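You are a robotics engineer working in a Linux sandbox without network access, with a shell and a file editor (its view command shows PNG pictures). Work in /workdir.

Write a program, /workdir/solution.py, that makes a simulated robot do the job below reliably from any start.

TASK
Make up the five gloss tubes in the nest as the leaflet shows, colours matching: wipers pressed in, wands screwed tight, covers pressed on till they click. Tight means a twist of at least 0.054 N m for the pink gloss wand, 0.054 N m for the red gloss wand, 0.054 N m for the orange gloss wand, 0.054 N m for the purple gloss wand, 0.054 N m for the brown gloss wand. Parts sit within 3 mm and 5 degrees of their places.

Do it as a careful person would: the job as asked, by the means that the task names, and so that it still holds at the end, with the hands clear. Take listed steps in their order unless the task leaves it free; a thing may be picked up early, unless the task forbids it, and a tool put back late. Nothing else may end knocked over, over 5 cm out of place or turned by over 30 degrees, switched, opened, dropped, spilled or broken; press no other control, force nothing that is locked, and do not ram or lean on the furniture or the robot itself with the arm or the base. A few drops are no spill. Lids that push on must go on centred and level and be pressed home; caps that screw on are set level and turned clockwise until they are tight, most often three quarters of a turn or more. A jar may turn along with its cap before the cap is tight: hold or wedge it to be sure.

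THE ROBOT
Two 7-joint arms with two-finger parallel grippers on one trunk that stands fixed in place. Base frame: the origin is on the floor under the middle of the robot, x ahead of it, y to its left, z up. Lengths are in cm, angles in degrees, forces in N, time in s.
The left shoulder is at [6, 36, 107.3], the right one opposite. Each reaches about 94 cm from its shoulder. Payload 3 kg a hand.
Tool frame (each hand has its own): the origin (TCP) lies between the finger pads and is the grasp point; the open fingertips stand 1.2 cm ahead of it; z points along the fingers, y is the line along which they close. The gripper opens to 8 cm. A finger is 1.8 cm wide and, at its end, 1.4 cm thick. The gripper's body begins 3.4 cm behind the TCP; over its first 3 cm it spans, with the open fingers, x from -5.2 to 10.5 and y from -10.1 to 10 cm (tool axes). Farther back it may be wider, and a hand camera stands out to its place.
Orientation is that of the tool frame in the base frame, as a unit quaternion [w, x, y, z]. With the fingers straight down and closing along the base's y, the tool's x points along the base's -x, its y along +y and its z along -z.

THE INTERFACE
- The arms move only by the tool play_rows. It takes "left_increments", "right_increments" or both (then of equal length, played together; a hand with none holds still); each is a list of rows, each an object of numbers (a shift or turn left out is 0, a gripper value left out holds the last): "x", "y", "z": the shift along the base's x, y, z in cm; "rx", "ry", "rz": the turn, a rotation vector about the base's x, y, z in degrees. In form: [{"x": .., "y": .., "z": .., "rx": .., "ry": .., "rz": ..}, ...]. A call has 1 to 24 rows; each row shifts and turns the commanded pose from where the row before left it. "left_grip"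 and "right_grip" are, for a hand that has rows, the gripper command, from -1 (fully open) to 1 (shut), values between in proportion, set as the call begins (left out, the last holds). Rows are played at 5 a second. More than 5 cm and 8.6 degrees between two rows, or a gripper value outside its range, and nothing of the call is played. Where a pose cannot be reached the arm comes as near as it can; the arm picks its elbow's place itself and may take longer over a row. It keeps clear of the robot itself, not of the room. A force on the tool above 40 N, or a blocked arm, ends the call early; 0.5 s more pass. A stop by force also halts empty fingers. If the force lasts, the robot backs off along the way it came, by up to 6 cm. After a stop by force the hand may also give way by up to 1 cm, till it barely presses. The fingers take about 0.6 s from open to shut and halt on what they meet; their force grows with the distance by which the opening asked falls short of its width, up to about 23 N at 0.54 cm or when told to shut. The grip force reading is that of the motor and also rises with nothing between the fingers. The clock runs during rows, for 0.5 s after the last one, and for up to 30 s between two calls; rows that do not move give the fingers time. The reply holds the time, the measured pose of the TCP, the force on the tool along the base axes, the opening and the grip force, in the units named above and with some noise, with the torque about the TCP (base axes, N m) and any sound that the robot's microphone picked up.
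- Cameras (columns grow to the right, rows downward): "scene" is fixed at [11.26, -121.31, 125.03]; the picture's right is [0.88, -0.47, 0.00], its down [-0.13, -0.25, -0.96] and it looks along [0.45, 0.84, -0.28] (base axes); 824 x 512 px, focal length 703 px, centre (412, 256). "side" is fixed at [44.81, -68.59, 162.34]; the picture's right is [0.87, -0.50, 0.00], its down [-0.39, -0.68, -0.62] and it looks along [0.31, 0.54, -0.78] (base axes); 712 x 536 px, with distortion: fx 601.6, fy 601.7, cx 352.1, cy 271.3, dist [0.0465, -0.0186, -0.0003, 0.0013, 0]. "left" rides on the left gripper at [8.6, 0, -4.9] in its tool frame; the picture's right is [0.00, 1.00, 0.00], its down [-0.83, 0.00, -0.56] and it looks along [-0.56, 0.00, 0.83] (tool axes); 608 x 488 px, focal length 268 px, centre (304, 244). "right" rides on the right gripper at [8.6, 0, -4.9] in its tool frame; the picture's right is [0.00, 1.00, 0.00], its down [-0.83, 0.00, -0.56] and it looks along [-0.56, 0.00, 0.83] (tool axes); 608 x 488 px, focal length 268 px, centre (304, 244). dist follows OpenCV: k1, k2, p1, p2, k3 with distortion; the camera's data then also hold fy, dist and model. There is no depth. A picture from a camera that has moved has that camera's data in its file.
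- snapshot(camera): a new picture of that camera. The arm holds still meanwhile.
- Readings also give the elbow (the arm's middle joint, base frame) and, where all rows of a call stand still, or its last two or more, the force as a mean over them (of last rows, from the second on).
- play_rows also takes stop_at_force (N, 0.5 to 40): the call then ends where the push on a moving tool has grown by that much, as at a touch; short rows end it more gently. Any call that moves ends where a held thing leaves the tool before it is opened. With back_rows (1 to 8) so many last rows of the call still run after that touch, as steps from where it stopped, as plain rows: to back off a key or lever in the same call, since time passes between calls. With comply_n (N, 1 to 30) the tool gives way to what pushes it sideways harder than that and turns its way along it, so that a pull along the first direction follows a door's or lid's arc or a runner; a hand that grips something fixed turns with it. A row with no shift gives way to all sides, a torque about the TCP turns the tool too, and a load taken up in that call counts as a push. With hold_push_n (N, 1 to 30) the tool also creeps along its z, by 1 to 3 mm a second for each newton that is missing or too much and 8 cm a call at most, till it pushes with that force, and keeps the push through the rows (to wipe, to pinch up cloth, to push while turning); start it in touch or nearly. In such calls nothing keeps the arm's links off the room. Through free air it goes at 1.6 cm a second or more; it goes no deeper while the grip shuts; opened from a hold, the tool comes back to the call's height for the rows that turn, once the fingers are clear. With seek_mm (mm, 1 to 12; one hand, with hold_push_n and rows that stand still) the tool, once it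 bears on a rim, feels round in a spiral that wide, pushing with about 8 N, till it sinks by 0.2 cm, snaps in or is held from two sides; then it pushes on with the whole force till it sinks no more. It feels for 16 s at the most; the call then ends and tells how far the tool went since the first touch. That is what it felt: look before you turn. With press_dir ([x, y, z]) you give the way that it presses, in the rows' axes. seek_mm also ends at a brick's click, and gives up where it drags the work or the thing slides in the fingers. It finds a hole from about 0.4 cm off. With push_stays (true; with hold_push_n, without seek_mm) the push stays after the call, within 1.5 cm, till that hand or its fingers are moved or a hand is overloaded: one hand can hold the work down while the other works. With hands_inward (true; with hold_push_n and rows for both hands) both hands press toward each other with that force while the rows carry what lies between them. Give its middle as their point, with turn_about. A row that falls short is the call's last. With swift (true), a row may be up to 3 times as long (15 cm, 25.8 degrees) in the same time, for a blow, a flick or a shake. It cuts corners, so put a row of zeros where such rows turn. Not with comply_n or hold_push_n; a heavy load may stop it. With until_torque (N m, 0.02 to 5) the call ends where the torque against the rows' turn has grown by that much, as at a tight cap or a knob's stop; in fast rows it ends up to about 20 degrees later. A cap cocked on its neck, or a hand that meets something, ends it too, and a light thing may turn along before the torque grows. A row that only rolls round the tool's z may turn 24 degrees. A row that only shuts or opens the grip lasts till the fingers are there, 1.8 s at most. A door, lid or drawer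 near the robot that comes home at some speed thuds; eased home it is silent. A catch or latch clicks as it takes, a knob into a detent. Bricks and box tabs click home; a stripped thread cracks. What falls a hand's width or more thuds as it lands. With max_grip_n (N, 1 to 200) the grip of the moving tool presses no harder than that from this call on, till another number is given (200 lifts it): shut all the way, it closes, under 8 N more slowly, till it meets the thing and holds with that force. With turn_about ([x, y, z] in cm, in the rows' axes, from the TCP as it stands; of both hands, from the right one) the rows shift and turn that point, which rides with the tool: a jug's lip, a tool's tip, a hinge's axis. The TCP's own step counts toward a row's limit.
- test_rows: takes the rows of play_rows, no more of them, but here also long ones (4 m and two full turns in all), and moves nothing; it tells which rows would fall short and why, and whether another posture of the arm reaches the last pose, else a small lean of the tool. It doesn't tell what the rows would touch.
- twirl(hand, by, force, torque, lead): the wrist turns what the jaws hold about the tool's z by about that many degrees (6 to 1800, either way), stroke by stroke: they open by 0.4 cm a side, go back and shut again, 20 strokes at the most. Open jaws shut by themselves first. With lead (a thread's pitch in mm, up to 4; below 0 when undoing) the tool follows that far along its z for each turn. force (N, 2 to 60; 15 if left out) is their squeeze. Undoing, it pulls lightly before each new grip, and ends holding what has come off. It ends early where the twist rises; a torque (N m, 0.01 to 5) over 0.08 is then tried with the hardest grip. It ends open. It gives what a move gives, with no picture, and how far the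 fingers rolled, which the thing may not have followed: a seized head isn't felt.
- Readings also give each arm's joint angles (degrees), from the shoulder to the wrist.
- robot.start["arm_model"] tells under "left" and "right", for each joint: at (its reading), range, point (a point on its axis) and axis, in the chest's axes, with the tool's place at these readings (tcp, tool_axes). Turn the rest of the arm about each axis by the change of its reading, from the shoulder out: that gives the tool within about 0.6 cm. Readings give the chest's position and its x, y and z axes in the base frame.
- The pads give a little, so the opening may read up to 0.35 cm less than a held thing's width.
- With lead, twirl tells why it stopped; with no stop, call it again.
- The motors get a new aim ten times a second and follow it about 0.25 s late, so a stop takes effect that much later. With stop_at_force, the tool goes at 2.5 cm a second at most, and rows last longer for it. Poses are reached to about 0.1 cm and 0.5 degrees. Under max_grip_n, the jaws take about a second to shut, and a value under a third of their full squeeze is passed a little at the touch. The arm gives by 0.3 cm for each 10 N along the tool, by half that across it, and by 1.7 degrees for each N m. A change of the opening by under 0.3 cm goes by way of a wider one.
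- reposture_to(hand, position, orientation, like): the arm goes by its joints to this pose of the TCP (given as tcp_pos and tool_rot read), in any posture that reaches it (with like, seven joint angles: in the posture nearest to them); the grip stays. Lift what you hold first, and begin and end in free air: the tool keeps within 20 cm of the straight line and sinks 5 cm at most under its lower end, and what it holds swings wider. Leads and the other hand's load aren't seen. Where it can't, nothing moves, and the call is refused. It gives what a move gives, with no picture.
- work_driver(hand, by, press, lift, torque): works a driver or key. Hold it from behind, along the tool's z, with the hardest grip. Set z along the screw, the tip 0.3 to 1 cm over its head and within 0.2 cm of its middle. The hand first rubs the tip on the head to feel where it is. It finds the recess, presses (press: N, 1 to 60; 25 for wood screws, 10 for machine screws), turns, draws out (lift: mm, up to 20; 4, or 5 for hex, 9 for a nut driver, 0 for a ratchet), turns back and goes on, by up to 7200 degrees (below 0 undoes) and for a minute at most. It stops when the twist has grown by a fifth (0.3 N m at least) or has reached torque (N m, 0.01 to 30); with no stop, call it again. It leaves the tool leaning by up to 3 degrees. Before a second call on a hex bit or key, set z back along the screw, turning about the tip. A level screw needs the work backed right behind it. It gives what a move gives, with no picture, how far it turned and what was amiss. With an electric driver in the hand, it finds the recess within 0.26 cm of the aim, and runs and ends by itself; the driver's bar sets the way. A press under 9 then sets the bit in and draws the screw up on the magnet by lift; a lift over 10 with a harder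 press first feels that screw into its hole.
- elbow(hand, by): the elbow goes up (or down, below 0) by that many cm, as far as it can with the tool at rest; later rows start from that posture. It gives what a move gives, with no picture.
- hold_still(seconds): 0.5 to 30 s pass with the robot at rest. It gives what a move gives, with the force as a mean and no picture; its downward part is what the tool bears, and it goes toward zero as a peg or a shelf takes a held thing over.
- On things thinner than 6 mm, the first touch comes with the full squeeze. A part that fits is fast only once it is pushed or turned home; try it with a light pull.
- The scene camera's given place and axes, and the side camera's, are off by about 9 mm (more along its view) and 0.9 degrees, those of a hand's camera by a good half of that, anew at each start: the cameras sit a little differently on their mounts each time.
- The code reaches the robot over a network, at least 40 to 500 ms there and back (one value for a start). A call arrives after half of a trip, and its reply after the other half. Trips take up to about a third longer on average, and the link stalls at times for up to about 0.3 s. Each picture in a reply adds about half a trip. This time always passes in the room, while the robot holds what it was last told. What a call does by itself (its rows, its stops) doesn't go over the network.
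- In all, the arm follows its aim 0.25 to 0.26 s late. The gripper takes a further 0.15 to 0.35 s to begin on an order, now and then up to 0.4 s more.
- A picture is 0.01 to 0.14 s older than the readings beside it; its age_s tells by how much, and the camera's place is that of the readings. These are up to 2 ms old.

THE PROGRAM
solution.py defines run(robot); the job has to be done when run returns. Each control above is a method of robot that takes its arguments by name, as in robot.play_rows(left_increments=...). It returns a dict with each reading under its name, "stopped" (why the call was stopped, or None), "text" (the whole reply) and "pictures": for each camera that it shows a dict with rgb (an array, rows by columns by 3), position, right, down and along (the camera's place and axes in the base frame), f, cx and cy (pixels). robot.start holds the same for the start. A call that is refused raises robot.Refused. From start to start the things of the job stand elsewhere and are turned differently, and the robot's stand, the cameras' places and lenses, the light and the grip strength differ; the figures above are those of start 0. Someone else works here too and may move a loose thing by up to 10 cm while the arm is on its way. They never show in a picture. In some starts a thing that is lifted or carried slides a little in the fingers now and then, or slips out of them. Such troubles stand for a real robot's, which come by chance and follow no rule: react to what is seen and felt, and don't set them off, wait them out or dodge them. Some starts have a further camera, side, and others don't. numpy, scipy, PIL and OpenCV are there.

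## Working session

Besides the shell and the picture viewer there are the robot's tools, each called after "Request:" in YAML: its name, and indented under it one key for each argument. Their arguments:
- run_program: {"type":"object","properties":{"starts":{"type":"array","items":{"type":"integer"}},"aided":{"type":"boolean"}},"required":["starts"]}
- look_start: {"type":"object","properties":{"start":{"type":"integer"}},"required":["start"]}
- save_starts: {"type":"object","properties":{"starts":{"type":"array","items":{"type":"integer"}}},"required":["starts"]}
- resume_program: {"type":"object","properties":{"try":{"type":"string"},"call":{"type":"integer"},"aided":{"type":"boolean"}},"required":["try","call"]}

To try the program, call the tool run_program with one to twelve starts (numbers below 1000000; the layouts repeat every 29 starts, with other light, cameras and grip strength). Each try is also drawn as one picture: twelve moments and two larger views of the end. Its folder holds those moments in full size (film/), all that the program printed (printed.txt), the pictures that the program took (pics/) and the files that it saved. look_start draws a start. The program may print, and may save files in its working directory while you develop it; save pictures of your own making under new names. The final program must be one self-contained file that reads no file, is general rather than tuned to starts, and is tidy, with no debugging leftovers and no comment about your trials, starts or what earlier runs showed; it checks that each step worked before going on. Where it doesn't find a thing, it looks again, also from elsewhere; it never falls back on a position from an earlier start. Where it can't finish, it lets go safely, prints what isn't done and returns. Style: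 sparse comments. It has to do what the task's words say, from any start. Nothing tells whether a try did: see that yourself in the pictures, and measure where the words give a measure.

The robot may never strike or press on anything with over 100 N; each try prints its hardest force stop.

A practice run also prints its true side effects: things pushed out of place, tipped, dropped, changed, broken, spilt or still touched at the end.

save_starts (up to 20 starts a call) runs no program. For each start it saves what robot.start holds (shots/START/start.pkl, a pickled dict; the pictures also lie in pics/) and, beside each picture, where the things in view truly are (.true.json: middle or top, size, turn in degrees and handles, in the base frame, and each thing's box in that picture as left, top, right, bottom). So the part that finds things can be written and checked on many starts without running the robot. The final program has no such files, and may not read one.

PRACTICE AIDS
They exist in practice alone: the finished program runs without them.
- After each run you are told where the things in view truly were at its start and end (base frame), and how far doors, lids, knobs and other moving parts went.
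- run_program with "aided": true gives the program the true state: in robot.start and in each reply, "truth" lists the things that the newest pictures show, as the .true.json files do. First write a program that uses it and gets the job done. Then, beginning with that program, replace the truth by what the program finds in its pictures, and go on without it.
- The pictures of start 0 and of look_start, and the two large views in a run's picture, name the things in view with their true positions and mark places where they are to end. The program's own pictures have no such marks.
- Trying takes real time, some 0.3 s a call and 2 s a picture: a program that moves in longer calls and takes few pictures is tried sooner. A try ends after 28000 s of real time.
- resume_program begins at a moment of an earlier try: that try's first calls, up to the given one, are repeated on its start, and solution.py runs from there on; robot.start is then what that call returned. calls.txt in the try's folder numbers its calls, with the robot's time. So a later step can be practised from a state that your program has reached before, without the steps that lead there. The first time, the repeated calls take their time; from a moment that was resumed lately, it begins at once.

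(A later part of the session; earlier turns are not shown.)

Request:
run_program:
  starts: [126,127,129,131,133,136,139]
  aided: true

```text
start 126: the program ran to its end; ended at 2224 s after 1595 calls; force stops 0; side effects: gloss tube orange on the floor; picture: runs/034_start126/film.png
truly, at the start (base frame, cm): pink gloss tube middle [60.4, 40.6, 78.7], turned -8.0 degrees; red gloss tube middle [66.7, 44.3, 76.0], turned -89.0 degrees; orange gloss tube middle [43.0, 23.8, 78.7], turned 87.0 degrees; purple gloss tube middle [49.8, 9.9, 79.6], turned -121.0 degrees; brown gloss tube middle [43.4, 7.2, 78.7], turned -177.0 degrees; wiper middle [50.5, 33.5, 77.7], turned 90.0 degrees; pink gloss wand middle [65.5, -17.5, 80.2], turned 90.0 degrees; pink cover middle [71.6, -39.4, 76.7], turned 117.0 degrees; wiper middle [55.5, 33.5, 77.7], turned 90.0 degrees; red gloss wand middle [50.5, -17.5, 80.2], turned 90.0 degrees; red cover middle [75.2, 3.1, 77.6], turned -168.0 degrees; wiper middle [60.5, 33.5, 77.7], turned 90.0 degrees; orange gloss wand middle [70.5, -17.5, 80.2], turned 90.0 degrees; orange cover middle [72.6, -35.1, 76.7], turned -171.0 degrees; wiper middle [65.5, 33.5, 77.7], turned 90.0 degrees; purple gloss wand middle [55.5, -17.5, 80.2], turned 90.0 degrees
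truly, at the end (base frame, cm): pink gloss tube middle [62.5, 14.0, 80.4], turned 0.0 degrees; red gloss tube middle [62.5, 9.0, 80.4], turned -90.0 degrees; orange gloss tube middle [-56.1, 36.6, 1.0], turned -125.0 degrees; purple gloss tube middle [62.5, -1.0, 80.4], turned -90.0 degrees; brown gloss tube middle [62.5, -6.0, 80.4], turned 90.0 degrees; wiper middle [50.5, 33.5, 77.7], turned 90.0 degrees; pink gloss wand middle [65.5, -17.5, 80.2], turned 90.0 degrees; pink cover middle [71.6, -39.4, 76.7], turned 117.0 degrees; wiper middle [55.5, 33.5, 77.7], turned 90.0 degrees; red gloss wand middle [50.5, -17.5, 80.2], turned 90.0 degrees; red cover middle [75.2, 3.1, 77.6], turned -168.0 degrees; wiper middle [60.5, 33.5, 77.7], turned 90.0 degrees; orange gloss wand middle [70.5, -17.5, 80.2], turned 90.0 degrees; orange cover middle [72.6, -35.1, 76.7], turned -171.0 degrees; wiper middle [65.5, 33.5, 77.7], turned 90.0 degrees; purple gloss wand middle [55.5, -17.5, 80.2], turned 90.0 degrees
red tube: no hand can get at it
purple tube: dropped on purpose
orange tube: dropped on purpose
pink tube: dropped on purpose
orange tube: it was not found
pink tube: the left arm was stopped: stopped in row 4 (left hand): the held thing left the tool; the commanded pose is now the measured one
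orange tube: it was not found
pink tube: the left arm was stopped: stopped in row 4 (left hand): the held thing left the tool; the commanded pose is now the measured one
orange tube: it was not found
pink tube: it slipped out of the fingers
orange tube: it was not found
Not done: pink wiper, pink wand, pink cover, red wiper, red wand, red cover, orange tube, orange wiper, orange wand, orange cover, purple wiper, purple wand, purple cover, brown wiper, brown wand, brown cover.
fast 11011 cpu 143

start 127: the program ran to its end; ended at 947 s after 583 calls; force stops 0; side effects: none; picture: runs/034_start127/film.png
truly, at the start (base frame, cm): pink gloss tube middle [51.9, 2.5, 78.7], turned -112.0 degrees; red gloss tube middle [73.3, 33.0, 79.6], turned -84.0 degrees; orange gloss tube middle [80.2, 17.4, 79.6], turned -105.0 degrees; purple gloss tube middle [62.1, 1.7, 79.6], turned -4.0 degrees; brown gloss tube middle [55.3, 23.7, 79.6], turned 138.0 degrees; wiper middle [60.5, 28.5, 77.7], turned 90.0 degrees; pink gloss wand middle [75.5, -22.5, 80.2], turned 90.0 degrees; pink cover middle [51.3, -3.7, 76.7], turned 118.0 degrees; wiper middle [65.5, 28.5, 77.7], turned 90.0 degrees; red gloss wand middle [60.5, -22.5, 80.2], turned 90.0 degrees; red cover middle [72.2, -32.5, 77.6], turned 68.0 degrees; wiper middle [70.5, 28.5, 77.7], turned 90.0 degrees; orange gloss wand middle [80.5, -22.5, 80.2], turned 90.0 degrees; orange cover middle [64.6, -13.0, 77.6], turned -19.0 degrees; wiper middle [75.5, 28.5, 77.7], turned 90.0 degrees; purple gloss wand middle [65.5, -22.5, 80.2], turned 90.0 degrees
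truly, at the end (base frame, cm): pink gloss tube middle [72.5, 9.0, 80.4], turned -180.0 degrees; red gloss tube middle [72.5, 4.0, 80.4], turned -90.0 degrees; orange gloss tube middle [72.5, -1.0, 80.4], turned -90.0 degrees; purple gloss tube middle [72.5, -5.9, 80.4], turned 90.0 degrees; brown gloss tube middle [72.5, -10.9, 80.4], turned -180.0 degrees; wiper middle [60.5, 28.5, 77.7], turned 90.0 degrees; pink gloss wand middle [75.5, -22.5, 80.2], turned 90.0 degrees; pink cover middle [51.3, -3.7, 76.7], turned 118.0 degrees; wiper middle [65.5, 28.5, 77.7], turned 90.0 degrees; red gloss wand middle [60.5, -22.5, 80.2], turned 90.0 degrees; red cover middle [72.2, -32.5, 77.6], turned 68.0 degrees; wiper middle [70.5, 28.5, 77.7], turned 90.0 degrees; orange gloss wand middle [80.5, -22.5, 80.2], turned 90.0 degrees; orange cover middle [64.6, -13.0, 77.6], turned -19.0 degrees; wiper middle [75.5, 28.5, 77.7], turned 90.0 degrees; purple gloss wand middle [65.5, -22.5, 80.2], turned 90.0 degrees
brown tube: dropped on purpose
purple tube: no hand can get at it
orange tube: dropped on purpose
purple tube: dropped on purpose
Not done: pink wiper, pink wand, pink cover, red wiper, red wand, red cover, orange wiper, orange wand, orange cover, purple wiper, purple wand, purple cover, brown wiper, brown wand, brown cover.
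fast 11111 cpu 62

start 129: the program ran to its end; ended at 1103 s after 800 calls; force stops 0; side effects: none; picture: runs/034_start129/film.png
truly, at the start (base frame, cm): pink gloss tube middle [37.8, 7.5, 79.6], turned -68.0 degrees; red gloss tube middle [56.4, 12.4, 79.6], turned 21.0 degrees; orange gloss tube middle [62.4, -9.3, 79.6], turned 42.0 degrees; purple gloss tube middle [37.3, 2.0, 79.6], turned 178.0 degrees; brown gloss tube middle [52.4, 10.0, 79.6], turned 172.0 degrees; wiper middle [40.5, 23.5, 77.7], turned 90.0 degrees; pink gloss wand middle [55.5, -27.5, 80.2], turned 90.0 degrees; pink cover middle [41.3, -18.1, 77.6], turned -53.0 degrees; wiper middle [45.5, 23.5, 77.7], turned 90.0 degrees; red gloss wand middle [40.5, -27.5, 80.2], turned 90.0 degrees; red cover middle [36.8, -24.6, 77.6], turned 88.0 degrees; wiper middle [50.5, 23.5, 77.7], turned 90.0 degrees; orange gloss wand middle [60.5, -27.5, 80.2], turned 90.0 degrees; orange cover middle [44.7, -6.3, 77.6], turned 67.0 degrees; wiper middle [55.5, 23.5, 77.7], turned 90.0 degrees; purple gloss wand middle [45.5, -27.5, 80.2], turned 90.0 degrees
truly, at the end (base frame, cm): pink gloss tube middle [52.5, 4.0, 80.4], turned -90.0 degrees; red gloss tube middle [52.5, -1.0, 80.4], turned 0.0 degrees; orange gloss tube middle [52.5, -6.0, 80.4], turned -90.0 degrees; purple gloss tube middle [52.5, -11.0, 80.4], turned 180.0 degrees; brown gloss tube middle [52.5, -16.0, 80.4], turned -180.0 degrees; wiper middle [40.5, 23.5, 77.7], turned 90.0 degrees; pink gloss wand middle [55.5, -27.5, 80.2], turned 90.0 degrees; pink cover middle [41.3, -18.1, 77.6], turned -53.0 degrees; wiper middle [45.5, 23.5, 77.7], turned 90.0 degrees; red gloss wand middle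 [40.5, -27.5, 80.2], turned 90.0 degrees; red cover middle [36.8, -24.6, 77.6], turned 88.0 degrees; wiper middle [50.5, 23.5, 77.7], turned 90.0 degrees; orange gloss wand middle [60.5, -27.5, 80.2], turned 90.0 degrees; orange cover middle [44.7, -6.3, 77.6], turned 67.0 degrees; wiper middle [55.5, 23.5, 77.7], turned 90.0 degrees; purple gloss wand middle [45.5, -27.5, 80.2], turned 90.0 degrees
brown tube: it slipped out of the fingers
purple tube: it slipped out of the fingers
orange tube: dropped on purpose
red tube: dropped on purpose
pink tube: dropped on purpose
Not done: pink wiper, pink wand, pink cover, red wiper, red wand, red cover, orange wiper, orange wand, orange cover, purple wiper, purple wand, purple cover, brown wiper, brown wand, brown cover.
fast 11111 cpu 76

start 131: the program ran to its end; ended at 1066 s after 708 calls; force stops 0; side effects: none; picture: runs/034_start131/film.png
truly, at the start (base frame, cm): pink gloss tube middle [84.5, -11.2, 78.1], turned 178.0 degrees; red gloss tube middle [75.6, 1.4, 79.6], turned -156.0 degrees; orange gloss tube middle [57.3, -12.3, 79.6], turned 179.0 degrees; purple gloss tube middle [68.1, 27.4, 78.7], turned -131.0 degrees; brown gloss tube middle [50.5, -10.7, 79.6], turned -180.0 degrees; wiper middle [55.5, 18.5, 77.7], turned 90.0 degrees; pink gloss wand middle [70.5, -32.5, 80.2], turned 90.0 degrees; pink cover middle [50.9, -29.6, 77.6], turned -130.0 degrees; wiper middle [60.5, 18.5, 77.7], turned 90.0 degrees; red gloss wand middle [55.5, -32.5, 80.2], turned 90.0 degrees; red cover middle [55.8, -25.8, 77.6], turned 139.0 degrees; wiper middle [65.5, 18.5, 77.7], turned 90.0 degrees; orange gloss wand middle [75.5, -32.5, 80.2], turned 90.0 degrees; orange cover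 middle [67.1, -45.1, 77.6], turned -15.0 degrees; wiper middle [70.5, 18.5, 77.7], turned 90.0 degrees; purple gloss wand middle [60.5, -32.5, 80.2], turned 90.0 degrees
truly, at the end (base frame, cm): pink gloss tube middle [67.5, -0.9, 80.4], turned 90.0 degrees; red gloss tube middle [67.5, -6.0, 80.4], turned -90.0 degrees; orange gloss tube middle [67.5, -11.0, 80.4], turned -90.0 degrees; purple gloss tube middle [67.5, -16.0, 80.4], turned -180.0 degrees; brown gloss tube middle [67.5, -21.0, 80.4], turned -180.0 degrees; wiper middle [55.5, 18.5, 77.7], turned 90.0 degrees; pink gloss wand middle [70.5, -32.5, 80.2], turned 90.0 degrees; pink cover middle [50.9, -29.6, 77.6], turned -130.0 degrees; wiper middle [60.5, 18.5, 77.7], turned 90.0 degrees; red gloss wand middle [55.5, -32.5, 80.2], turned 90.0 degrees; red cover middle [55.8, -25.8, 77.6], turned 139.0 degrees; wiper middle [65.5, 18.5, 77.7], turned 90.0 degrees; orange gloss wand middle [75.5, -32.5, 80.2], turned 90.0 degrees; orange cover middle [67.1, -45.1, 77.6], turned -15.0 degrees; wiper middle [70.5, 18.5, 77.7], turned 90.0 degrees; purple gloss wand middle [60.5, -32.5, 80.2], turned 90.0 degrees
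pink tube: dropped on purpose
purple tube: it would not go in
brown tube: dropped on purpose
red tube: dropped on purpose
Not done: pink wiper, pink wand, pink cover, red wiper, red wand, red cover, orange wiper, orange wand, orange cover, purple wiper, purple wand, purple cover, brown wiper, brown wand, brown cover.
fast 11111 cpu 60

start 133: the program ran to its end; ended at 918 s after 517 calls; force stops 0; side effects: none; picture: runs/034_start133/film.png
truly, at the start (base frame, cm): pink gloss tube middle [65.6, 1.5, 79.6], turned 103.0 degrees; red gloss tube middle [57.1, 6.4, 79.6], turned 138.0 degrees; orange gloss tube middle [46.9, -13.1, 79.6], turned -2.0 degrees; purple gloss tube middle [65.6, -20.4, 79.6], turned -176.0 degrees; brown gloss tube middle [69.5, -6.4, 79.6], turned 89.0 degrees; wiper middle [45.5, 18.5, 77.7], turned 90.0 degrees; pink gloss wand middle [60.5, -32.5, 80.2], turned 90.0 degrees; pink cover middle [77.4, -39.9, 76.7], turned -101.0 degrees; wiper middle [50.5, 18.5, 77.7], turned 90.0 degrees; red gloss wand middle [45.5, -32.5, 80.2], turned 90.0 degrees; red cover middle [51.3, -27.6, 77.6], turned -142.0 degrees; wiper middle [55.5, 18.5, 77.7], turned 90.0 degrees; orange gloss wand middle [65.5, -32.5, 80.2], turned 90.0 degrees; orange cover middle [54.5, -51.3, 76.7], turned 180.0 degrees; wiper middle [60.5, 18.5, 77.7], turned 90.0 degrees; purple gloss wand middle [50.5, -32.5, 80.2], turned 90.0 degrees
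truly, at the end (base frame, cm): pink gloss tube middle [57.5, -1.0, 80.4], turned 90.0 degrees; red gloss tube middle [57.5, -6.0, 80.4], turned 90.0 degrees; orange gloss tube middle [57.5, -11.0, 80.4], turned -90.0 degrees; purple gloss tube middle [57.6, -16.0, 80.4], turned 90.0 degrees; brown gloss tube middle [57.6, -20.9, 80.4], turned -180.0 degrees; wiper middle [45.5, 18.5, 77.7], turned 90.0 degrees; pink gloss wand middle [60.5, -32.5, 80.2], turned 90.0 degrees; pink cover middle [77.4, -39.9, 76.7], turned -101.0 degrees; wiper middle [50.5, 18.5, 77.7], turned 90.0 degrees; red gloss wand middle [45.5, -32.5, 80.2], turned 90.0 degrees; red cover middle [51.3, -27.6, 77.6], turned -142.0 degrees; wiper middle [55.5, 18.5, 77.7], turned 90.0 degrees; orange gloss wand middle [65.5, -32.5, 80.2], turned 90.0 degrees; orange cover middle [54.5, -51.3, 76.7], turned 180.0 degrees; wiper middle [60.5, 18.5, 77.7], turned 90.0 degrees; purple gloss wand middle [50.5, -32.5, 80.2], turned 90.0 degrees
brown tube: dropped on purpose
orange tube: dropped on purpose
red tube: dropped on purpose
Not done: pink wiper, pink wand, pink cover, red wiper, red wand, red cover, orange wiper, orange wand, orange cover, purple wiper, purple wand, purple cover, brown wiper, brown wand, brown cover.
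fast 11111 cpu 53

start 136: the program ran to its end; ended at 913 s after 631 calls; force stops 0; side effects: none; picture: runs/034_start136/film.png
truly, at the start (base frame, cm): pink gloss tube middle [84.5, -11.3, 78.1], turned -93.0 degrees; red gloss tube middle [58.6, -8.4, 79.6], turned -108.0 degrees; orange gloss tube middle [61.2, 20.4, 78.7], turned -154.0 degrees; purple gloss tube middle [53.9, 21.0, 78.7], turned 165.0 degrees; brown gloss tube middle [48.1, -16.1, 78.7], turned -59.0 degrees; wiper middle [55.5, 13.5, 77.7], turned 90.0 degrees; pink gloss wand middle [70.5, -37.5, 80.2], turned 90.0 degrees; pink cover middle [54.4, -44.2, 77.6], turned 20.0 degrees; wiper middle [60.5, 13.5, 77.7], turned 90.0 degrees; red gloss wand middle [55.5, -37.5, 80.2], turned 90.0 degrees; red cover middle [53.8, -25.6, 77.6], turned 2.0 degrees; wiper middle [65.5, 13.5, 77.7], turned 90.0 degrees; orange gloss wand middle [75.5, -37.5, 80.2], turned 90.0 degrees; orange cover middle [46.9, -24.3, 76.7], turned -167.0 degrees; wiper middle [70.5, 13.5, 77.7], turned 90.0 degrees; purple gloss wand middle [60.5, -37.5, 80.2], turned 90.0 degrees
truly, at the end (base frame, cm): pink gloss tube middle [67.5, -5.9, 80.4], turned -180.0 degrees; red gloss tube middle [67.5, -11.0, 80.4], turned -90.0 degrees; orange gloss tube middle [67.6, -15.9, 80.4], turned 0.0 degrees; purple gloss tube middle [67.5, -20.9, 80.4], turned 90.0 degrees; brown gloss tube middle [67.5, -26.0, 80.4], turned 0.0 degrees; wiper middle [55.5, 13.5, 77.7], turned 90.0 degrees; pink gloss wand middle [70.5, -37.5, 80.2], turned 90.0 degrees; pink cover middle [54.4, -44.2, 77.6], turned 20.0 degrees; wiper middle [60.5, 13.5, 77.7], turned 90.0 degrees; red gloss wand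 middle [55.5, -37.5, 80.2], turned 90.0 degrees; red cover middle [53.8, -25.6, 77.6], turned 2.0 degrees; wiper middle [65.5, 13.5, 77.7], turned 90.0 degrees; orange gloss wand middle [75.5, -37.5, 80.2], turned 90.0 degrees; orange cover middle [46.9, -24.3, 76.7], turned -167.0 degrees; wiper middle [70.5, 13.5, 77.7], turned 90.0 degrees; purple gloss wand middle [60.5, -37.5, 80.2], turned 90.0 degrees
pink tube: dropped on purpose
brown tube: dropped on purpose
orange tube: dropped on purpose
Not done: pink wiper, pink wand, pink cover, red wiper, red wand, red cover, orange wiper, orange wand, orange cover, purple wiper, purple wand, purple cover, brown wiper, brown wand, brown cover.
fast 11111 cpu 68

start 139: the program ran to its end; ended at 620 s after 456 calls; force stops 0; side effects: none; picture: runs/034_start139/film.png
truly, at the start (base frame, cm): pink gloss tube middle [79.6, 9.9, 79.6], turned -159.0 degrees; red gloss tube middle [49.7, 26.9, 79.6], turned -94.0 degrees; orange gloss tube middle [56.3, 2.6, 79.6], turned 149.0 degrees; purple gloss tube middle [58.1, 8.3, 79.6], turned 143.0 degrees; brown gloss tube middle [82.7, 21.2, 78.7], turned -177.0 degrees; wiper middle [55.5, 28.5, 77.7], turned 90.0 degrees; pink gloss wand middle [70.5, -22.5, 80.2], turned 90.0 degrees; pink cover middle [78.5, -11.3, 77.6], turned -80.0 degrees; wiper middle [60.5, 28.5, 77.7], turned 90.0 degrees; red gloss wand middle [55.5, -22.5, 80.2], turned 90.0 degrees; red cover middle [74.4, -6.4, 77.6], turned -9.0 degrees; wiper middle [65.5, 28.5, 77.7], turned 90.0 degrees; orange gloss wand middle [75.5, -22.5, 80.2], turned 90.0 degrees; orange cover middle [59.1, -28.5, 77.6], turned -170.0 degrees; wiper middle [70.5, 28.5, 77.7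], turned 90.0 degrees; purple gloss wand middle [60.5, -22.5, 80.2], turned 90.0 degrees
truly, at the end (base frame, cm): pink gloss tube middle [67.5, 9.0, 80.4], turned 90.0 degrees; red gloss tube middle [67.5, 4.0, 80.4], turned -90.0 degrees; orange gloss tube middle [59.3, 3.8, 79.6], turned 156.0 degrees; purple gloss tube middle [66.4, -3.5, 80.1], turned 175.0 degrees; brown gloss tube middle [54.4, 10.3, 79.6], turned -179.0 degrees; wiper middle [55.5, 28.5, 77.7], turned 90.0 degrees; pink gloss wand middle [70.5, -22.5, 80.2], turned 90.0 degrees; pink cover middle [78.5, -11.3, 77.6], turned -80.0 degrees; wiper middle [60.5, 28.5, 77.7], turned 90.0 degrees; red gloss wand middle [55.5, -22.5, 80.2], turned 90.0 degrees; red cover middle [74.4, -6.4, 77.6], turned -9.0 degrees; wiper middle [65.5, 28.5, 77.7], turned 90.0 degrees; orange gloss wand middle [75.5, -22.5, 80.2], turned 90.0 degrees; orange cover middle [59.1, -28.5, 77.6], turned -170.0 degrees; wiper middle [70.5, 28.5, 77.7], turned 90.0 degrees; purple gloss wand middle [60.5, -22.5, 80.2], turned 90.0 degrees
brown tube: dropped on purpose
purple tube: dropped on purpose
orange tube: dropped on purpose
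brown tube: the left arm fell short
Stopped: the left arm fell short
Not done: pink wiper, pink wand, pink cover, red wiper, red wand, red cover, orange tube, orange wiper, orange wand, orange cover, purple tube, purple wiper, purple wand, purple cover, brown tube, brown wiper, brown wand, brown cover.
fast 11000 cpu 53
```

```bash
cd /workdir; python3 dev/wip.py 034 tube
```

```text
== 034_start126
  drop ['[2.45 1.73 3.27] -1 0']
  drop ['None', 'None']
  drop ['[ 8.49 37.9 0.13] -4 91', 'None', 'None']
#490 tub l skew None part 90.0 tool 0 > -1 down 1.93 [0. 0.01 0.07] tilt 90 | 1.93 [ 0.01 -0.07 0.04] tilt 90 []
#527 tub l skew None part 90.7 tool 45 > -45 slot 2.0 [-0.12 0.02 -0.01] tilt 90 | 2.0 [-0.07 0.05 -0.08] tilt 0 ['PRESSED']
#576 tub r skew None part 0.0 tool 0 > 0 slot 1.98 [0.04 0.05 0.04] tilt 0 | 1.98 [ 0.01 0.02 -0.01] tilt 0 ['it was not found', 'None', 'None', 'PRESSED']
#724 tub l skew 60 part 89.7 tool 0 > 0 down 3.11 [-0.49 1.22 -0.32] tilt 82 | 0.02 [ 0.03 1.18 -13.36] tilt 90 ['the left arm was stopped: stopped in row', 'it was not found', '[ 8.13 37.27 0.11] 3 90', 'None', 'None', 'None', 'None']
#970 tub l skew 60 part 90.0 tool 0 > 0 down 3.44 [-0.19 1.34 -0.27] tilt 80 | 0.0 [ -0.71 1.77 -13.26] tilt 90 ['the left arm was stopped: stopped in row', 'it was not found', '[ 7.05 35.95 0.14] 14 90', 'None', 'None', 'None', 'None']
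#1216 tub l skew 60 part 90.1 tool 0 > 0 down 4.5 [ 0.29 1.26 -0.32] tilt 81 | 0.0 [-27.63 14.23 -13.52] tilt 90 ['it slipped out of the fingers', 'it was not found', '[ 6.56 35.86 0.12] 26 90', 'None', 'None', 'None', 'None']
#1465 tub l skew None part 90.1 tool -0 > -0 down 1.95 [-0. -0.03 -0.02] tilt 90 | 1.95 [-0.06 0.01 0.04] tilt 90 []
#1501 tub l skew None part 89.9 tool 54 > -36 slot 1.93 [-0.05 -0.04 -0.01] tilt 90 | 1.93 [-0.01 0.05 -0.01] tilt 0 ['PRESSED']
== 034_start127
  drop ['no hand can get at it', '[ 2.9 -4.05 3.27] 1 0']
  drop ['[ 9.69 18.55 0.01] -7 0']
  drop ['[-8.34 2.66 0.02] -3 0']
== 034_start129
#66 tub l skew None part 0.0 tool 0 > 0 down 1.96 [-0.09 0. -0.04] tilt 0 | 0.0 [ 1.64 -0.08 -12.46] tilt 25 ['it slipped out of the fingers', '[ 1.55 15.84 0.42] -90 24']
#137 tub l skew None part 0.0 tool 0 > 0 down 1.95 [-0.07 0.01 -0.02] tilt 0 | 0.0 [-0.08 0.26 -8.89] tilt 0 ['it slipped out of the fingers', '[-13.13 7.84 0.01] 89 0']
  drop ['[10.62 -6.56 1.04] -119 90']
  drop ['[ 5.92 18.41 0.01] 21 0']
  drop ['[-12.7 13.49 0.02] 23 0']
#428 tub l skew None part 24.8 tool 10 > -14 slot 1.93 [-0.09 0. -0.05] tilt 25 | 1.93 [-0.07 -0.01 -0.02] tilt 0 ['PRESSED']
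#505 tub l skew -20 part 90.5 tool 0 > 0 down 2.12 [ 3.71 0.31 -0.38] tilt 99 | 1.98 [ 3.55 0.05 -0.66] tilt 102 ['[-7.58 3.27 1.1 ] 160 90']
#588 tub r skew None part 89.6 tool 10 > 10 down 1.94 [ 0. -0.06 0. ] tilt 90 | 1.94 [ 0.02 -0.02 -0.01] tilt 91 []
#626 tub l skew None part -90.0 tool 45 > -45 slot 1.93 [-0.03 -0.01 -0.03] tilt 90 | 1.93 [-0.06 -0.04 -0.04] tilt 0 ['PRESSED']
== 034_start131
#63 tub r skew None part 51.3 tool -28 > 11 down 1.97 [ 0.01 -0.01 0.01] tilt 51 | 1.97 [ 0.03 -0.07 0.03] tilt 90 []
  drop ['[-0.16 -4.24 4.26] 0 90']
#185 tub l skew None part 0.0 tool -10 > -10 slot 1.94 [ 0.03 -0.03 0.03] tilt 0 | 1.94 [ 0.02 -0.06 0.04] tilt 0 ['it would not go in', '[ 2.64 38.41 -0.91] 48 0']
  drop ['[-14.83 0.18 -0. ] 2 0']
  drop ['[ 9.19 11.32 0.01] 20 0']
#477 tub r skew None part 89.7 tool -28 > 62 down 1.96 [ 0.07 -0.05 -0.05] tilt 90 | 1.96 [ 0.04 -0.02 0.02] tilt 0 []
#550 tub l skew None part 0.0 tool -10 > -10 slot 1.98 [ 0. 0.04 -0.01] tilt 0 | 1.98 [ 0.06 -0.02 0.03] tilt 0 ['PRESSED']
== 034_start133
  drop ['[ 4.18 -1.45 3.27] 72 0']
#138 tub r skew None part 0.0 tool -10 > -10 slot 1.98 [ 0. -0.03 0.04] tilt 0 | 1.98 [0.06 0.04 0.11] tilt 0 ['PRESSED']
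  drop ['[-8.63 -2.05 0. ] -2 0']
  drop ['[ 1.7 17.54 0.02] 49 0']
== 034_start136
#63 tub r skew None part 50.8 tool 36 > -3 down 1.93 [ 0.03 0.06 -0.01] tilt 51 | 1.93 [0. 0.01 0.01] tilt 90 []
  drop ['[-7.6 13.69 1.02] 180 90', '[16.02 -7.37 0.19] 360 90']
  drop ['[-17.55 -0.18 -0.9 ] 32 0']
  drop ['[-5.3 41.16 0.18] 122 90', '[16.01 -7.99 0.18] 361 90']
#407 tub l skew None part 90.2 tool 54 > -36 slot 1.95 [-0.04 0. 0.16] tilt 90 | 1.93 [-0.06 -0.01 0.08] tilt 1 ['PRESSED']
#498 tub l skew None part 89.8 tool 0 > 0 down 1.93 [0.01 0.06 0.05] tilt 90 | 1.93 [ 0.02 -0.03 0.02] tilt 90 []
#533 tub l skew None part -89.7 tool -36 > 54 slot 1.95 [-0. -0.01 0.04] tilt 90 | 1.95 [-0.01 -0.02 -0.04] tilt 0 ['PRESSED']
== 034_start139
  drop ['[17.01 21.27 -0.13] 0 45']
  drop ['[1.23 1.21 4.17] -95 90']
  drop ['[-6.19 4.83 0.01] -25 0']
#357 tub l skew None part 44.4 tool -10 > -55 down 1.96 [-0.11 0.02 0.11] tilt 44 | 1.96 [-0.09 0.01 -0.02] tilt 1 ['the left arm fell short']
```

```bash
cd /workdir; wc -l src/*.py; cat src/70_job.py
```

```text
  139 src/10_basics.py
   85 src/15_parts.py
  297 src/20_arm.py
   92 src/30_board.py
  265 src/40_find.py
  125 src/50_plan.py
  195 src/60_cell.py
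  338 src/70_job.py
 1536 total


# ---------------------------------------------------------------- the job

NUDGES = [(0, 0)] * 3 + [(0.1, 0), (-0.1, 0), (0, 0.1), (0, -0.1), (0.22, 0), (-0.22, 0), (0.36, 0), (-0.36, 0)]
TIGHT_NM = 0.054
TRIES = 5
EASY, STAGE = 3, 50  # the cost of a grasp in the open, and of one more grasp
CLEAR = 0.15  # a place to put a part down is planned this far above the board
GIVE = 0.07  # how far the hand backs off after a touch


class Job(Cell):
    most_room = math.inf  # around the hand; less is left for a part that cannot be had otherwise

    def spares(self, kind, slot):
        colour = "white" if kind is WIPER else list(COLOURS)[slot]
        return [part for part in self.others() if part.kind is kind and part.colour == colour and part.slot is None]

    def plan(self, part, target, slot=None, source=None, pinch=None):
        """The best single grasp that takes the part, or the part as if it were at the source, to the target."""
        kind, lying = part.kind, replace(part, pose=source or part.pose)
        opening = min(round(breadth(kind, pinch) + JAW_GAP, 1), WIDEST)
        here, there = self.obstacles(part), self.obstacles(part, *self.column(slot))

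        def crowded(tool, obstacles):
            return crowding(tool, opening, obstacles, self.most_room)

        def leaving(tool):
            return way_out(lying, tool, crowded, here, Box(self.board, *WAND_RACK))

        def arriving(tool):
            fingers_on_neck = kind is WIPER and slot is not None and abs(tool.lean) > 22
            return math.inf if fingers_on_neck else crowded(tool, there)

        taken = replace(part, pose=pinched(kind, lying.pose, pinch))
        plan = best_plan(self.arms, taken, pinched(kind, target, pinch), opening, lambda tool: leaving(tool)[0], arriving, self.ceiling)
        return plan and replace(plan, pinch=pinch, way=leaving(plan.tools[0])[1])

    def free_places(self, part, yaw, lean):
        """Poses with this yaw and lean in which the part has room on the board."""
        raised = [box for box in self.obstacles(part) if box.corners()[:, 2].max() > self.board.pos[2] + 0.1]
        turned = part.centred((0, 0, 0), yaw, lean).pose
        turned = turned.raised(CLEAR - turned.out(part.kind.corners)[:, 2].min())
        axis = turned.out(np.linspace(0, part.kind.length, 5)[:, None] * UP)
        for xs, ys in itertools.product(((-11, -9, -7), (10, 12)), ((-4, 0, 4), (-14, -11, -8), (8, 11, 14))):
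            spots = self.board.out([(x, y, 0) for x in xs for y in ys])
            room = np.min([box.distance(spots[:, None] + axis) for box in raised], (0, 2))
            if room.max() > 2.2:
                yield turned.shifted(spots[room.argmax()])

    def remoteness(self, part, pose, slot, limit=math.inf):
        """The cost of going on from a pose: by fitting the part, else by standing it up, else by just taking it."""
        stages = [[self.place(slot, part.kind.seat)], self.free_places(part, pose.yaw, upright_enough(part.kind, pose.lean)), [pose]]
        for stage, targets in enumerate(stages):
            for target in targets if STAGE * stage < limit and (stage, part.kind) != (1, WAND) else ():
                plan = self.plan(part, target, None if stage else slot, pose)
                if plan:
                    return plan.cost + STAGE * stage
        return STAGE * len(stages)

    def plan_stopover(self, part, slot, pinch):
        """A way to put the part down where it is a stage nearer to being fitted."""
        kind, lean = part.kind, part.pose.lean
        if not self.plan(part, part.pose, pinch=pinch):
            return None
        if pinch:
            leans = {lean: lean}  # as it is let go, and as it settles
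        elif abs(lean) > 150:
            leans = {abs(lean) - 65: 90}
        elif kind is WIPER:
            leans = {upright_enough(kind, lean): 0, lean: lean}
        else:
            leans = {rest: rest for rest in [0] * (kind is not WAND) + [90] * (abs(lean) > 25 or kind is WAND)}
        best, least = None, self.remoteness(part, part.pose, slot) // STAGE * STAGE
        for let_go, settled in leans.items():
            for heading in range(0, 360, 45) if let_go else (0,):
                for stop in self.free_places(part, self.board.yaw + heading, let_go):
                    cost = self.remoteness(part, Pose(stop.pos - CLEAR * UP, stop.yaw, settled), slot, least)
                    first = cost < least and self.plan(part, stop, pinch=pinch)
                    if first and first.cost + cost < least:
                        best, least = first, first.cost + cost
        return best

    def easiest(self, kind, slot):
        """The cost, the part and the plan, if there is one, of filling the slot with one grasp."""
        plans = [(self.plan(part, self.place(slot, kind.seat), slot), part) for part in self.spares(kind, slot)]
        return min(((plan.cost if plan else math.inf, part, plan) for plan, part in plans),
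                   key=lambda choice: choice[0], default=(0, None, None))

    def choose(self, kind, slot, makeshift):
        """A part for the slot, a plan that the arm can follow, and whether that ends in the slot."""
        for _ in range(12):
            _, part, direct = self.easiest(kind, slot)
            if not part:
                raise Setback("it was not found")
            stopovers = (self.plan_stopover(part, slot, pinch) for pinch in [None] + pinches(part, self.board) * makeshift)
            plan = direct or next(filter(None, stopovers), None)
            if not plan:
                break
            self.make_room(plan.arm)
            beyond = [tool for tool in plan.tools if not self.route(plan.arm, tool)]
            if not beyond:
                return part, plan, bool(direct)
            plan.arm.barred += beyond
        raise Setback("no hand can get at it")

    def measure(self, part, views):
        """Corrects the part's pose from close pictures; tells whether they show it there."""
        blockers = self.blockers(part)
        fit = fit_part(part, views, blockers, freedom_of(part), (min(0.35, part.kind.length / 5), 0.15, 0.08, 0.08))
        seen = likeness(fit, views, blockers) > SEEN and np.linalg.norm(fit.middle - part.middle) < 0.8
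        part.pose = fit.pose if seen else None
        return seen

    def pick(self, part, plan):
        arm, kind = plan.arm, part.kind
        views = self.look_over(arm, plan.tools[0].shifted(plan.way), part.middle, plan.opening,
                               all_round=plan.way.any() or not part.pose.plumb)
        if not self.measure(part, views):
            raise Setback("it is no longer where it was")
        source, part.pose = facing_like(kind, pinched(kind, part.pose, plan.pinch), plan.source.yaw), None
        tool = source.carrier(plan.held)
        entry = tool.shifted(plan.way)
        arm.move(entry.at_height(arm.pose.pos[2]))
        stages = [(entry.raised(0.6), 0.5)] + [(entry.raised(0.1), 0.2)] * bool(plan.way.any()) + [(tool, 0.2)]
        if any(arm.feel(goal, 5, step) for goal, step in stages) and np.linalg.norm(arm.pose.pos - tool.pos) > 0.3:
            arm.barred.append(tool)
            arm.move(arm.pose.raised(0.1), entry.at_height(arm.pose.pos[2] + 0.1), step=0.4)
            raise Setback("the fingers met something")
        if kind is WIPER:
            arm.settle(tool.at_height(max(tool.pos[2], arm.aim[2])), plan.held.pos)
        arm.grasp(10 if plan.pinch else 200)
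        if not kind.width - 0.5 < arm.opening < breadth(kind, plan.pinch) + 0.15:
            arm.barred.append(tool)
            arm.jaws(plan.opening + 0.3)
            arm.move(entry.raised(0.1), step=0.4)
            raise Setback("the fingers did not close on it")
        part.pose, arm.pinch = source, plan.pinch
        arm.load, arm.held = part, Pose(arm.pose.into(source.pos) * (1, 0, 1), 0, source.lean - arm.pose.lean)
        arm.move(tool.raised(0.2), entry.raised(0.2), entry.raised(1.2), step=0.4)
        arm.move(self.flying(arm, entry), step=1.5)

    def let_go(self, arm):
        part, arm.load = arm.load, None
        part.pose = arm.pose.carrying(arm.held)
        arm.jaws(max(part.kind.width, arm.opening) + JAW_GAP)
        self.rise(arm)

    def carry(self, arm, target):
        """Takes the load over the target, and looks whether it has slid in the fingers."""
        part, tool = arm.load, target.carrier(arm.held)
        if part.kind is WIPER or arm.pinch:
            self.hover(arm, tool)
        else:
            arm.held = pose_in_hand(part, arm.held, self.look_over(arm, tool, target.pos))

    def put_down(self, arm, target):
        self.carry(arm, target)
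        part, tool = arm.load, target.carrier(arm.held)
        if arm.feel(tool.raised(1.8), 4, 0.4):
            raise Setback("the place to put it down is taken")
        arm.feel(tool.raised(-0.5), 2.5, 0.1)
        self.let_go(arm)
        part.pose = target.raised(-CLEAR)

    def lower(self, arm, tool, kind):
        """Lowers the load through the mouth of its slot; tells whether it went in."""
        depth = kind.mouth - kind.seat
        over = tool.raised(depth + 0.25)
        if arm.feel(over.raised(0.55), kind.push, 0.5) or arm.feel(over, kind.push, 0.2):
            return False
        arm.settle(over, arm.held.pos)
        stages = [(depth - 0.4, 0.06)] + [(0.4, 0.3)] * (depth > 1) + [(-0.3, 0.1)]
        touched, last = any(arm.feel(tool.raised(height), kind.push, step) for height, step in stages), depth
        while touched and 0.2 < arm.pose.pos[2] - tool.pos[2] < last - 0.1:
            last = arm.pose.pos[2] - tool.pos[2]
            touched = arm.feel(arm.pose.at_height(tool.pos[2] - 0.3), kind.push + 2, 0.15)
        return arm.pose.pos[2] - tool.pos[2] < min(0.4 * depth, 0.8)

    def insert(self, part, slot, plan):
        arm, kind, seat = plan.arm, part.kind, plan.target
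        self.carry(arm, seat)
        for nudge in NUDGES:
            tool = Pose(seat.out((*nudge, 0)), seat.yaw).carrier(arm.held)
            if self.lower(arm, tool, kind):
                self.let_go(arm)
                part.pose, part.slot = self.place(slot, kind.seat), slot
                return
            arm.move(arm.pose.at_height(max(arm.pose.pos[2], tool.pos[2] + kind.mouth - kind.seat) + 0.7), step=0.5)
        raise Setback("it would not go in")

    def bring(self, kind, slot, makeshift):
        """Sets a part of this kind into the slot, by way of stopovers if one grasp cannot."""
        for _ in range(5):
            part, plan, direct = self.choose(kind, slot, makeshift)
            self.pick(part, plan)
            for arm in self.arms:
                arm.heard = ""
            if direct:
                self.insert(part, slot, plan)
                return
            self.put_down(plan.arm, plan.target)
            if plan.pinch or plan.target.lean % 90:
                part.pose = None
                self.search()
        raise Setback("it could not be stood up")

    def stand_over(self, part, height, opening):
        """Brings an upright hand over a part in the nest; gives the arm and its pose at that height in the slot."""
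        obstacles, spot = self.obstacles(*self.column(part.slot)), self.place(part.slot, height).pos
        tools = [(arm, Pose(spot, arm.pose.yaw + turn)) for arm in self.arms for turn in range(0, 360, 30)]

        def cost(arm, tool):
            return arm.strain(tool) + crowding(tool, opening, obstacles) + len(arm.between(arm.pose, tool)) / 10

        for arm, tool in sorted(tools, key=lambda pair: cost(*pair))[:6]:
            if self.fly(arm, self.flying(arm, tool), opening):
                return arm, tool
        raise Setback("no hand gets over it")

    def press(self, part, force):
        """Presses on the part's top with shut fingers; gives how far it stands proud."""
        arm, tool = self.stand_over(part, part.kind.home + part.kind.length + 1.2, 0.0)
        arm.jaws(0)
        arm.feel(tool.raised(-1.0), force, 0.12)
        proud = arm.pose.pos[2] - tool.pos[2] - GIVE
        self.rise(arm)
        return proud

    def is_tight(self, arm, grip):
        """Turns the cap on a little, and feels whether it resists."""
        slack = arm.twist()
        arm.jaws(0, grip)
        for _ in range(7):
            arm.play([np.array([0, 0, 0, 0, 0, -1.1])] * 2 + STILL)
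            tight = arm.twist() - slack > 1.6 * TIGHT_NM
            if tight:
                break
        arm.jaws(WAND.width + JAW_GAP)
        return tight

    def screw(self, part):
        arm, tool = self.stand_over(part, WAND.seat + WAND.grip + 0.5, WAND.width + JAW_GAP)
        if arm.feel(tool.raised(1.0), 5, 0.4) or arm.feel(tool, 5, 0.3):
            raise Setback("the fingers met something")
        for grip in (16, 19, 22, 25):
            arm.twirl(900)
            tight = self.is_tight(arm, grip)
            if tight:
                break
            arm.move(tool.raised(-0.2))
        self.rise(arm)
        return tight

    def snapped(self):
        return any(word in arm.heard for arm in self.arms for word in ("snap", "click"))

    def fasten(self, part):
        """Screws or presses the part home, and checks its height."""
        kind = part.kind
        if kind is WAND and not self.screw(part):
            raise Setback("it does not get tight")
        for force in (8, 18, 28):
            proud = self.press(part, force)
            if abs(proud) < 0.25 and (kind in (TUBE, WAND) or self.snapped()):
                part.pose, part.fast = self.place(part.slot, kind.home), True
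                return
            if abs(proud) > 0.6:
                break
        raise Setback("it does not go home")

    def put_back(self, arm):
        """Frees the hand: its load goes where it came from, or else to a free place."""
        part, now = arm.load, arm.pose.carrying(arm.held)
        for target in [part.pose, *self.free_places(part, now.yaw, now.lean)]:
            if arm.load:
                with suppress(Setback):
                    self.put_down(arm, target)
        if arm.load:
            raise Setback(f"the {part} could not be put back")
        part.pose = None

    def clear_hands(self):
        for arm in self.arms:
            with suppress(Setback):
                self.rise(arm)
            if arm.load:
                self.put_back(arm)

    def fit_all(self, kind):
        level, self.most_room = KINDS.index(kind), math.inf
        awkward_first = sorted(reversed(range(len(POCKETS))), key=lambda slot: -max(self.easiest(kind, slot)[0], EASY))
        for attempt, slot in itertools.product(range(TRIES), awkward_first):
            if sum(part.fast for part in self.column(slot)) == level:
                self.most_room = math.inf if attempt < 2 else 0.15
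                try:
                    if len(self.column(slot)) == level:
                        self.bring(kind, slot, makeshift=attempt > 0)
                    self.fasten(self.column(slot)[-1])
                except Setback as setback:
                    print(f"{list(COLOURS)[slot]} {kind.name}: {setback}")
                    self.clear_hands()
                    self.search()

    def inspect(self):
        views = self.survey()
        for part in self.others():
            if part.fast and part.kind in (TUBE, COVER):
                part.fast = self.shown(part, views)

    def work(self):
        self.identify(self.find_board())
        if not all(part.pose for part in self.parts):
            self.search()
        for kind in KINDS:
            self.fit_all(kind)
        self.inspect()

    def finish(self):
        for arm in self.arms if self.board else ():
            with suppress(Setback):
                if arm.load:
                    arm.feel(arm.pose.at_height(self.board.pos[2]), 3, 0.3)
                    self.let_go(arm)
                self.park(arm)
        undone = [f"{colour} {kind.name}" for slot, colour in enumerate(COLOURS) for kind in KINDS
                  if not any(part.fast and part.kind is kind for part in self.column(slot))]
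        print(f"Not done: {', '.join(undone)}." if undone else "All five tubes are made up.")


def run(robot):
    job = Job(robot)
    try:
        job.work()
    except Setback as setback:
        print(f"Stopped: {setback}")
    job.finish()
```

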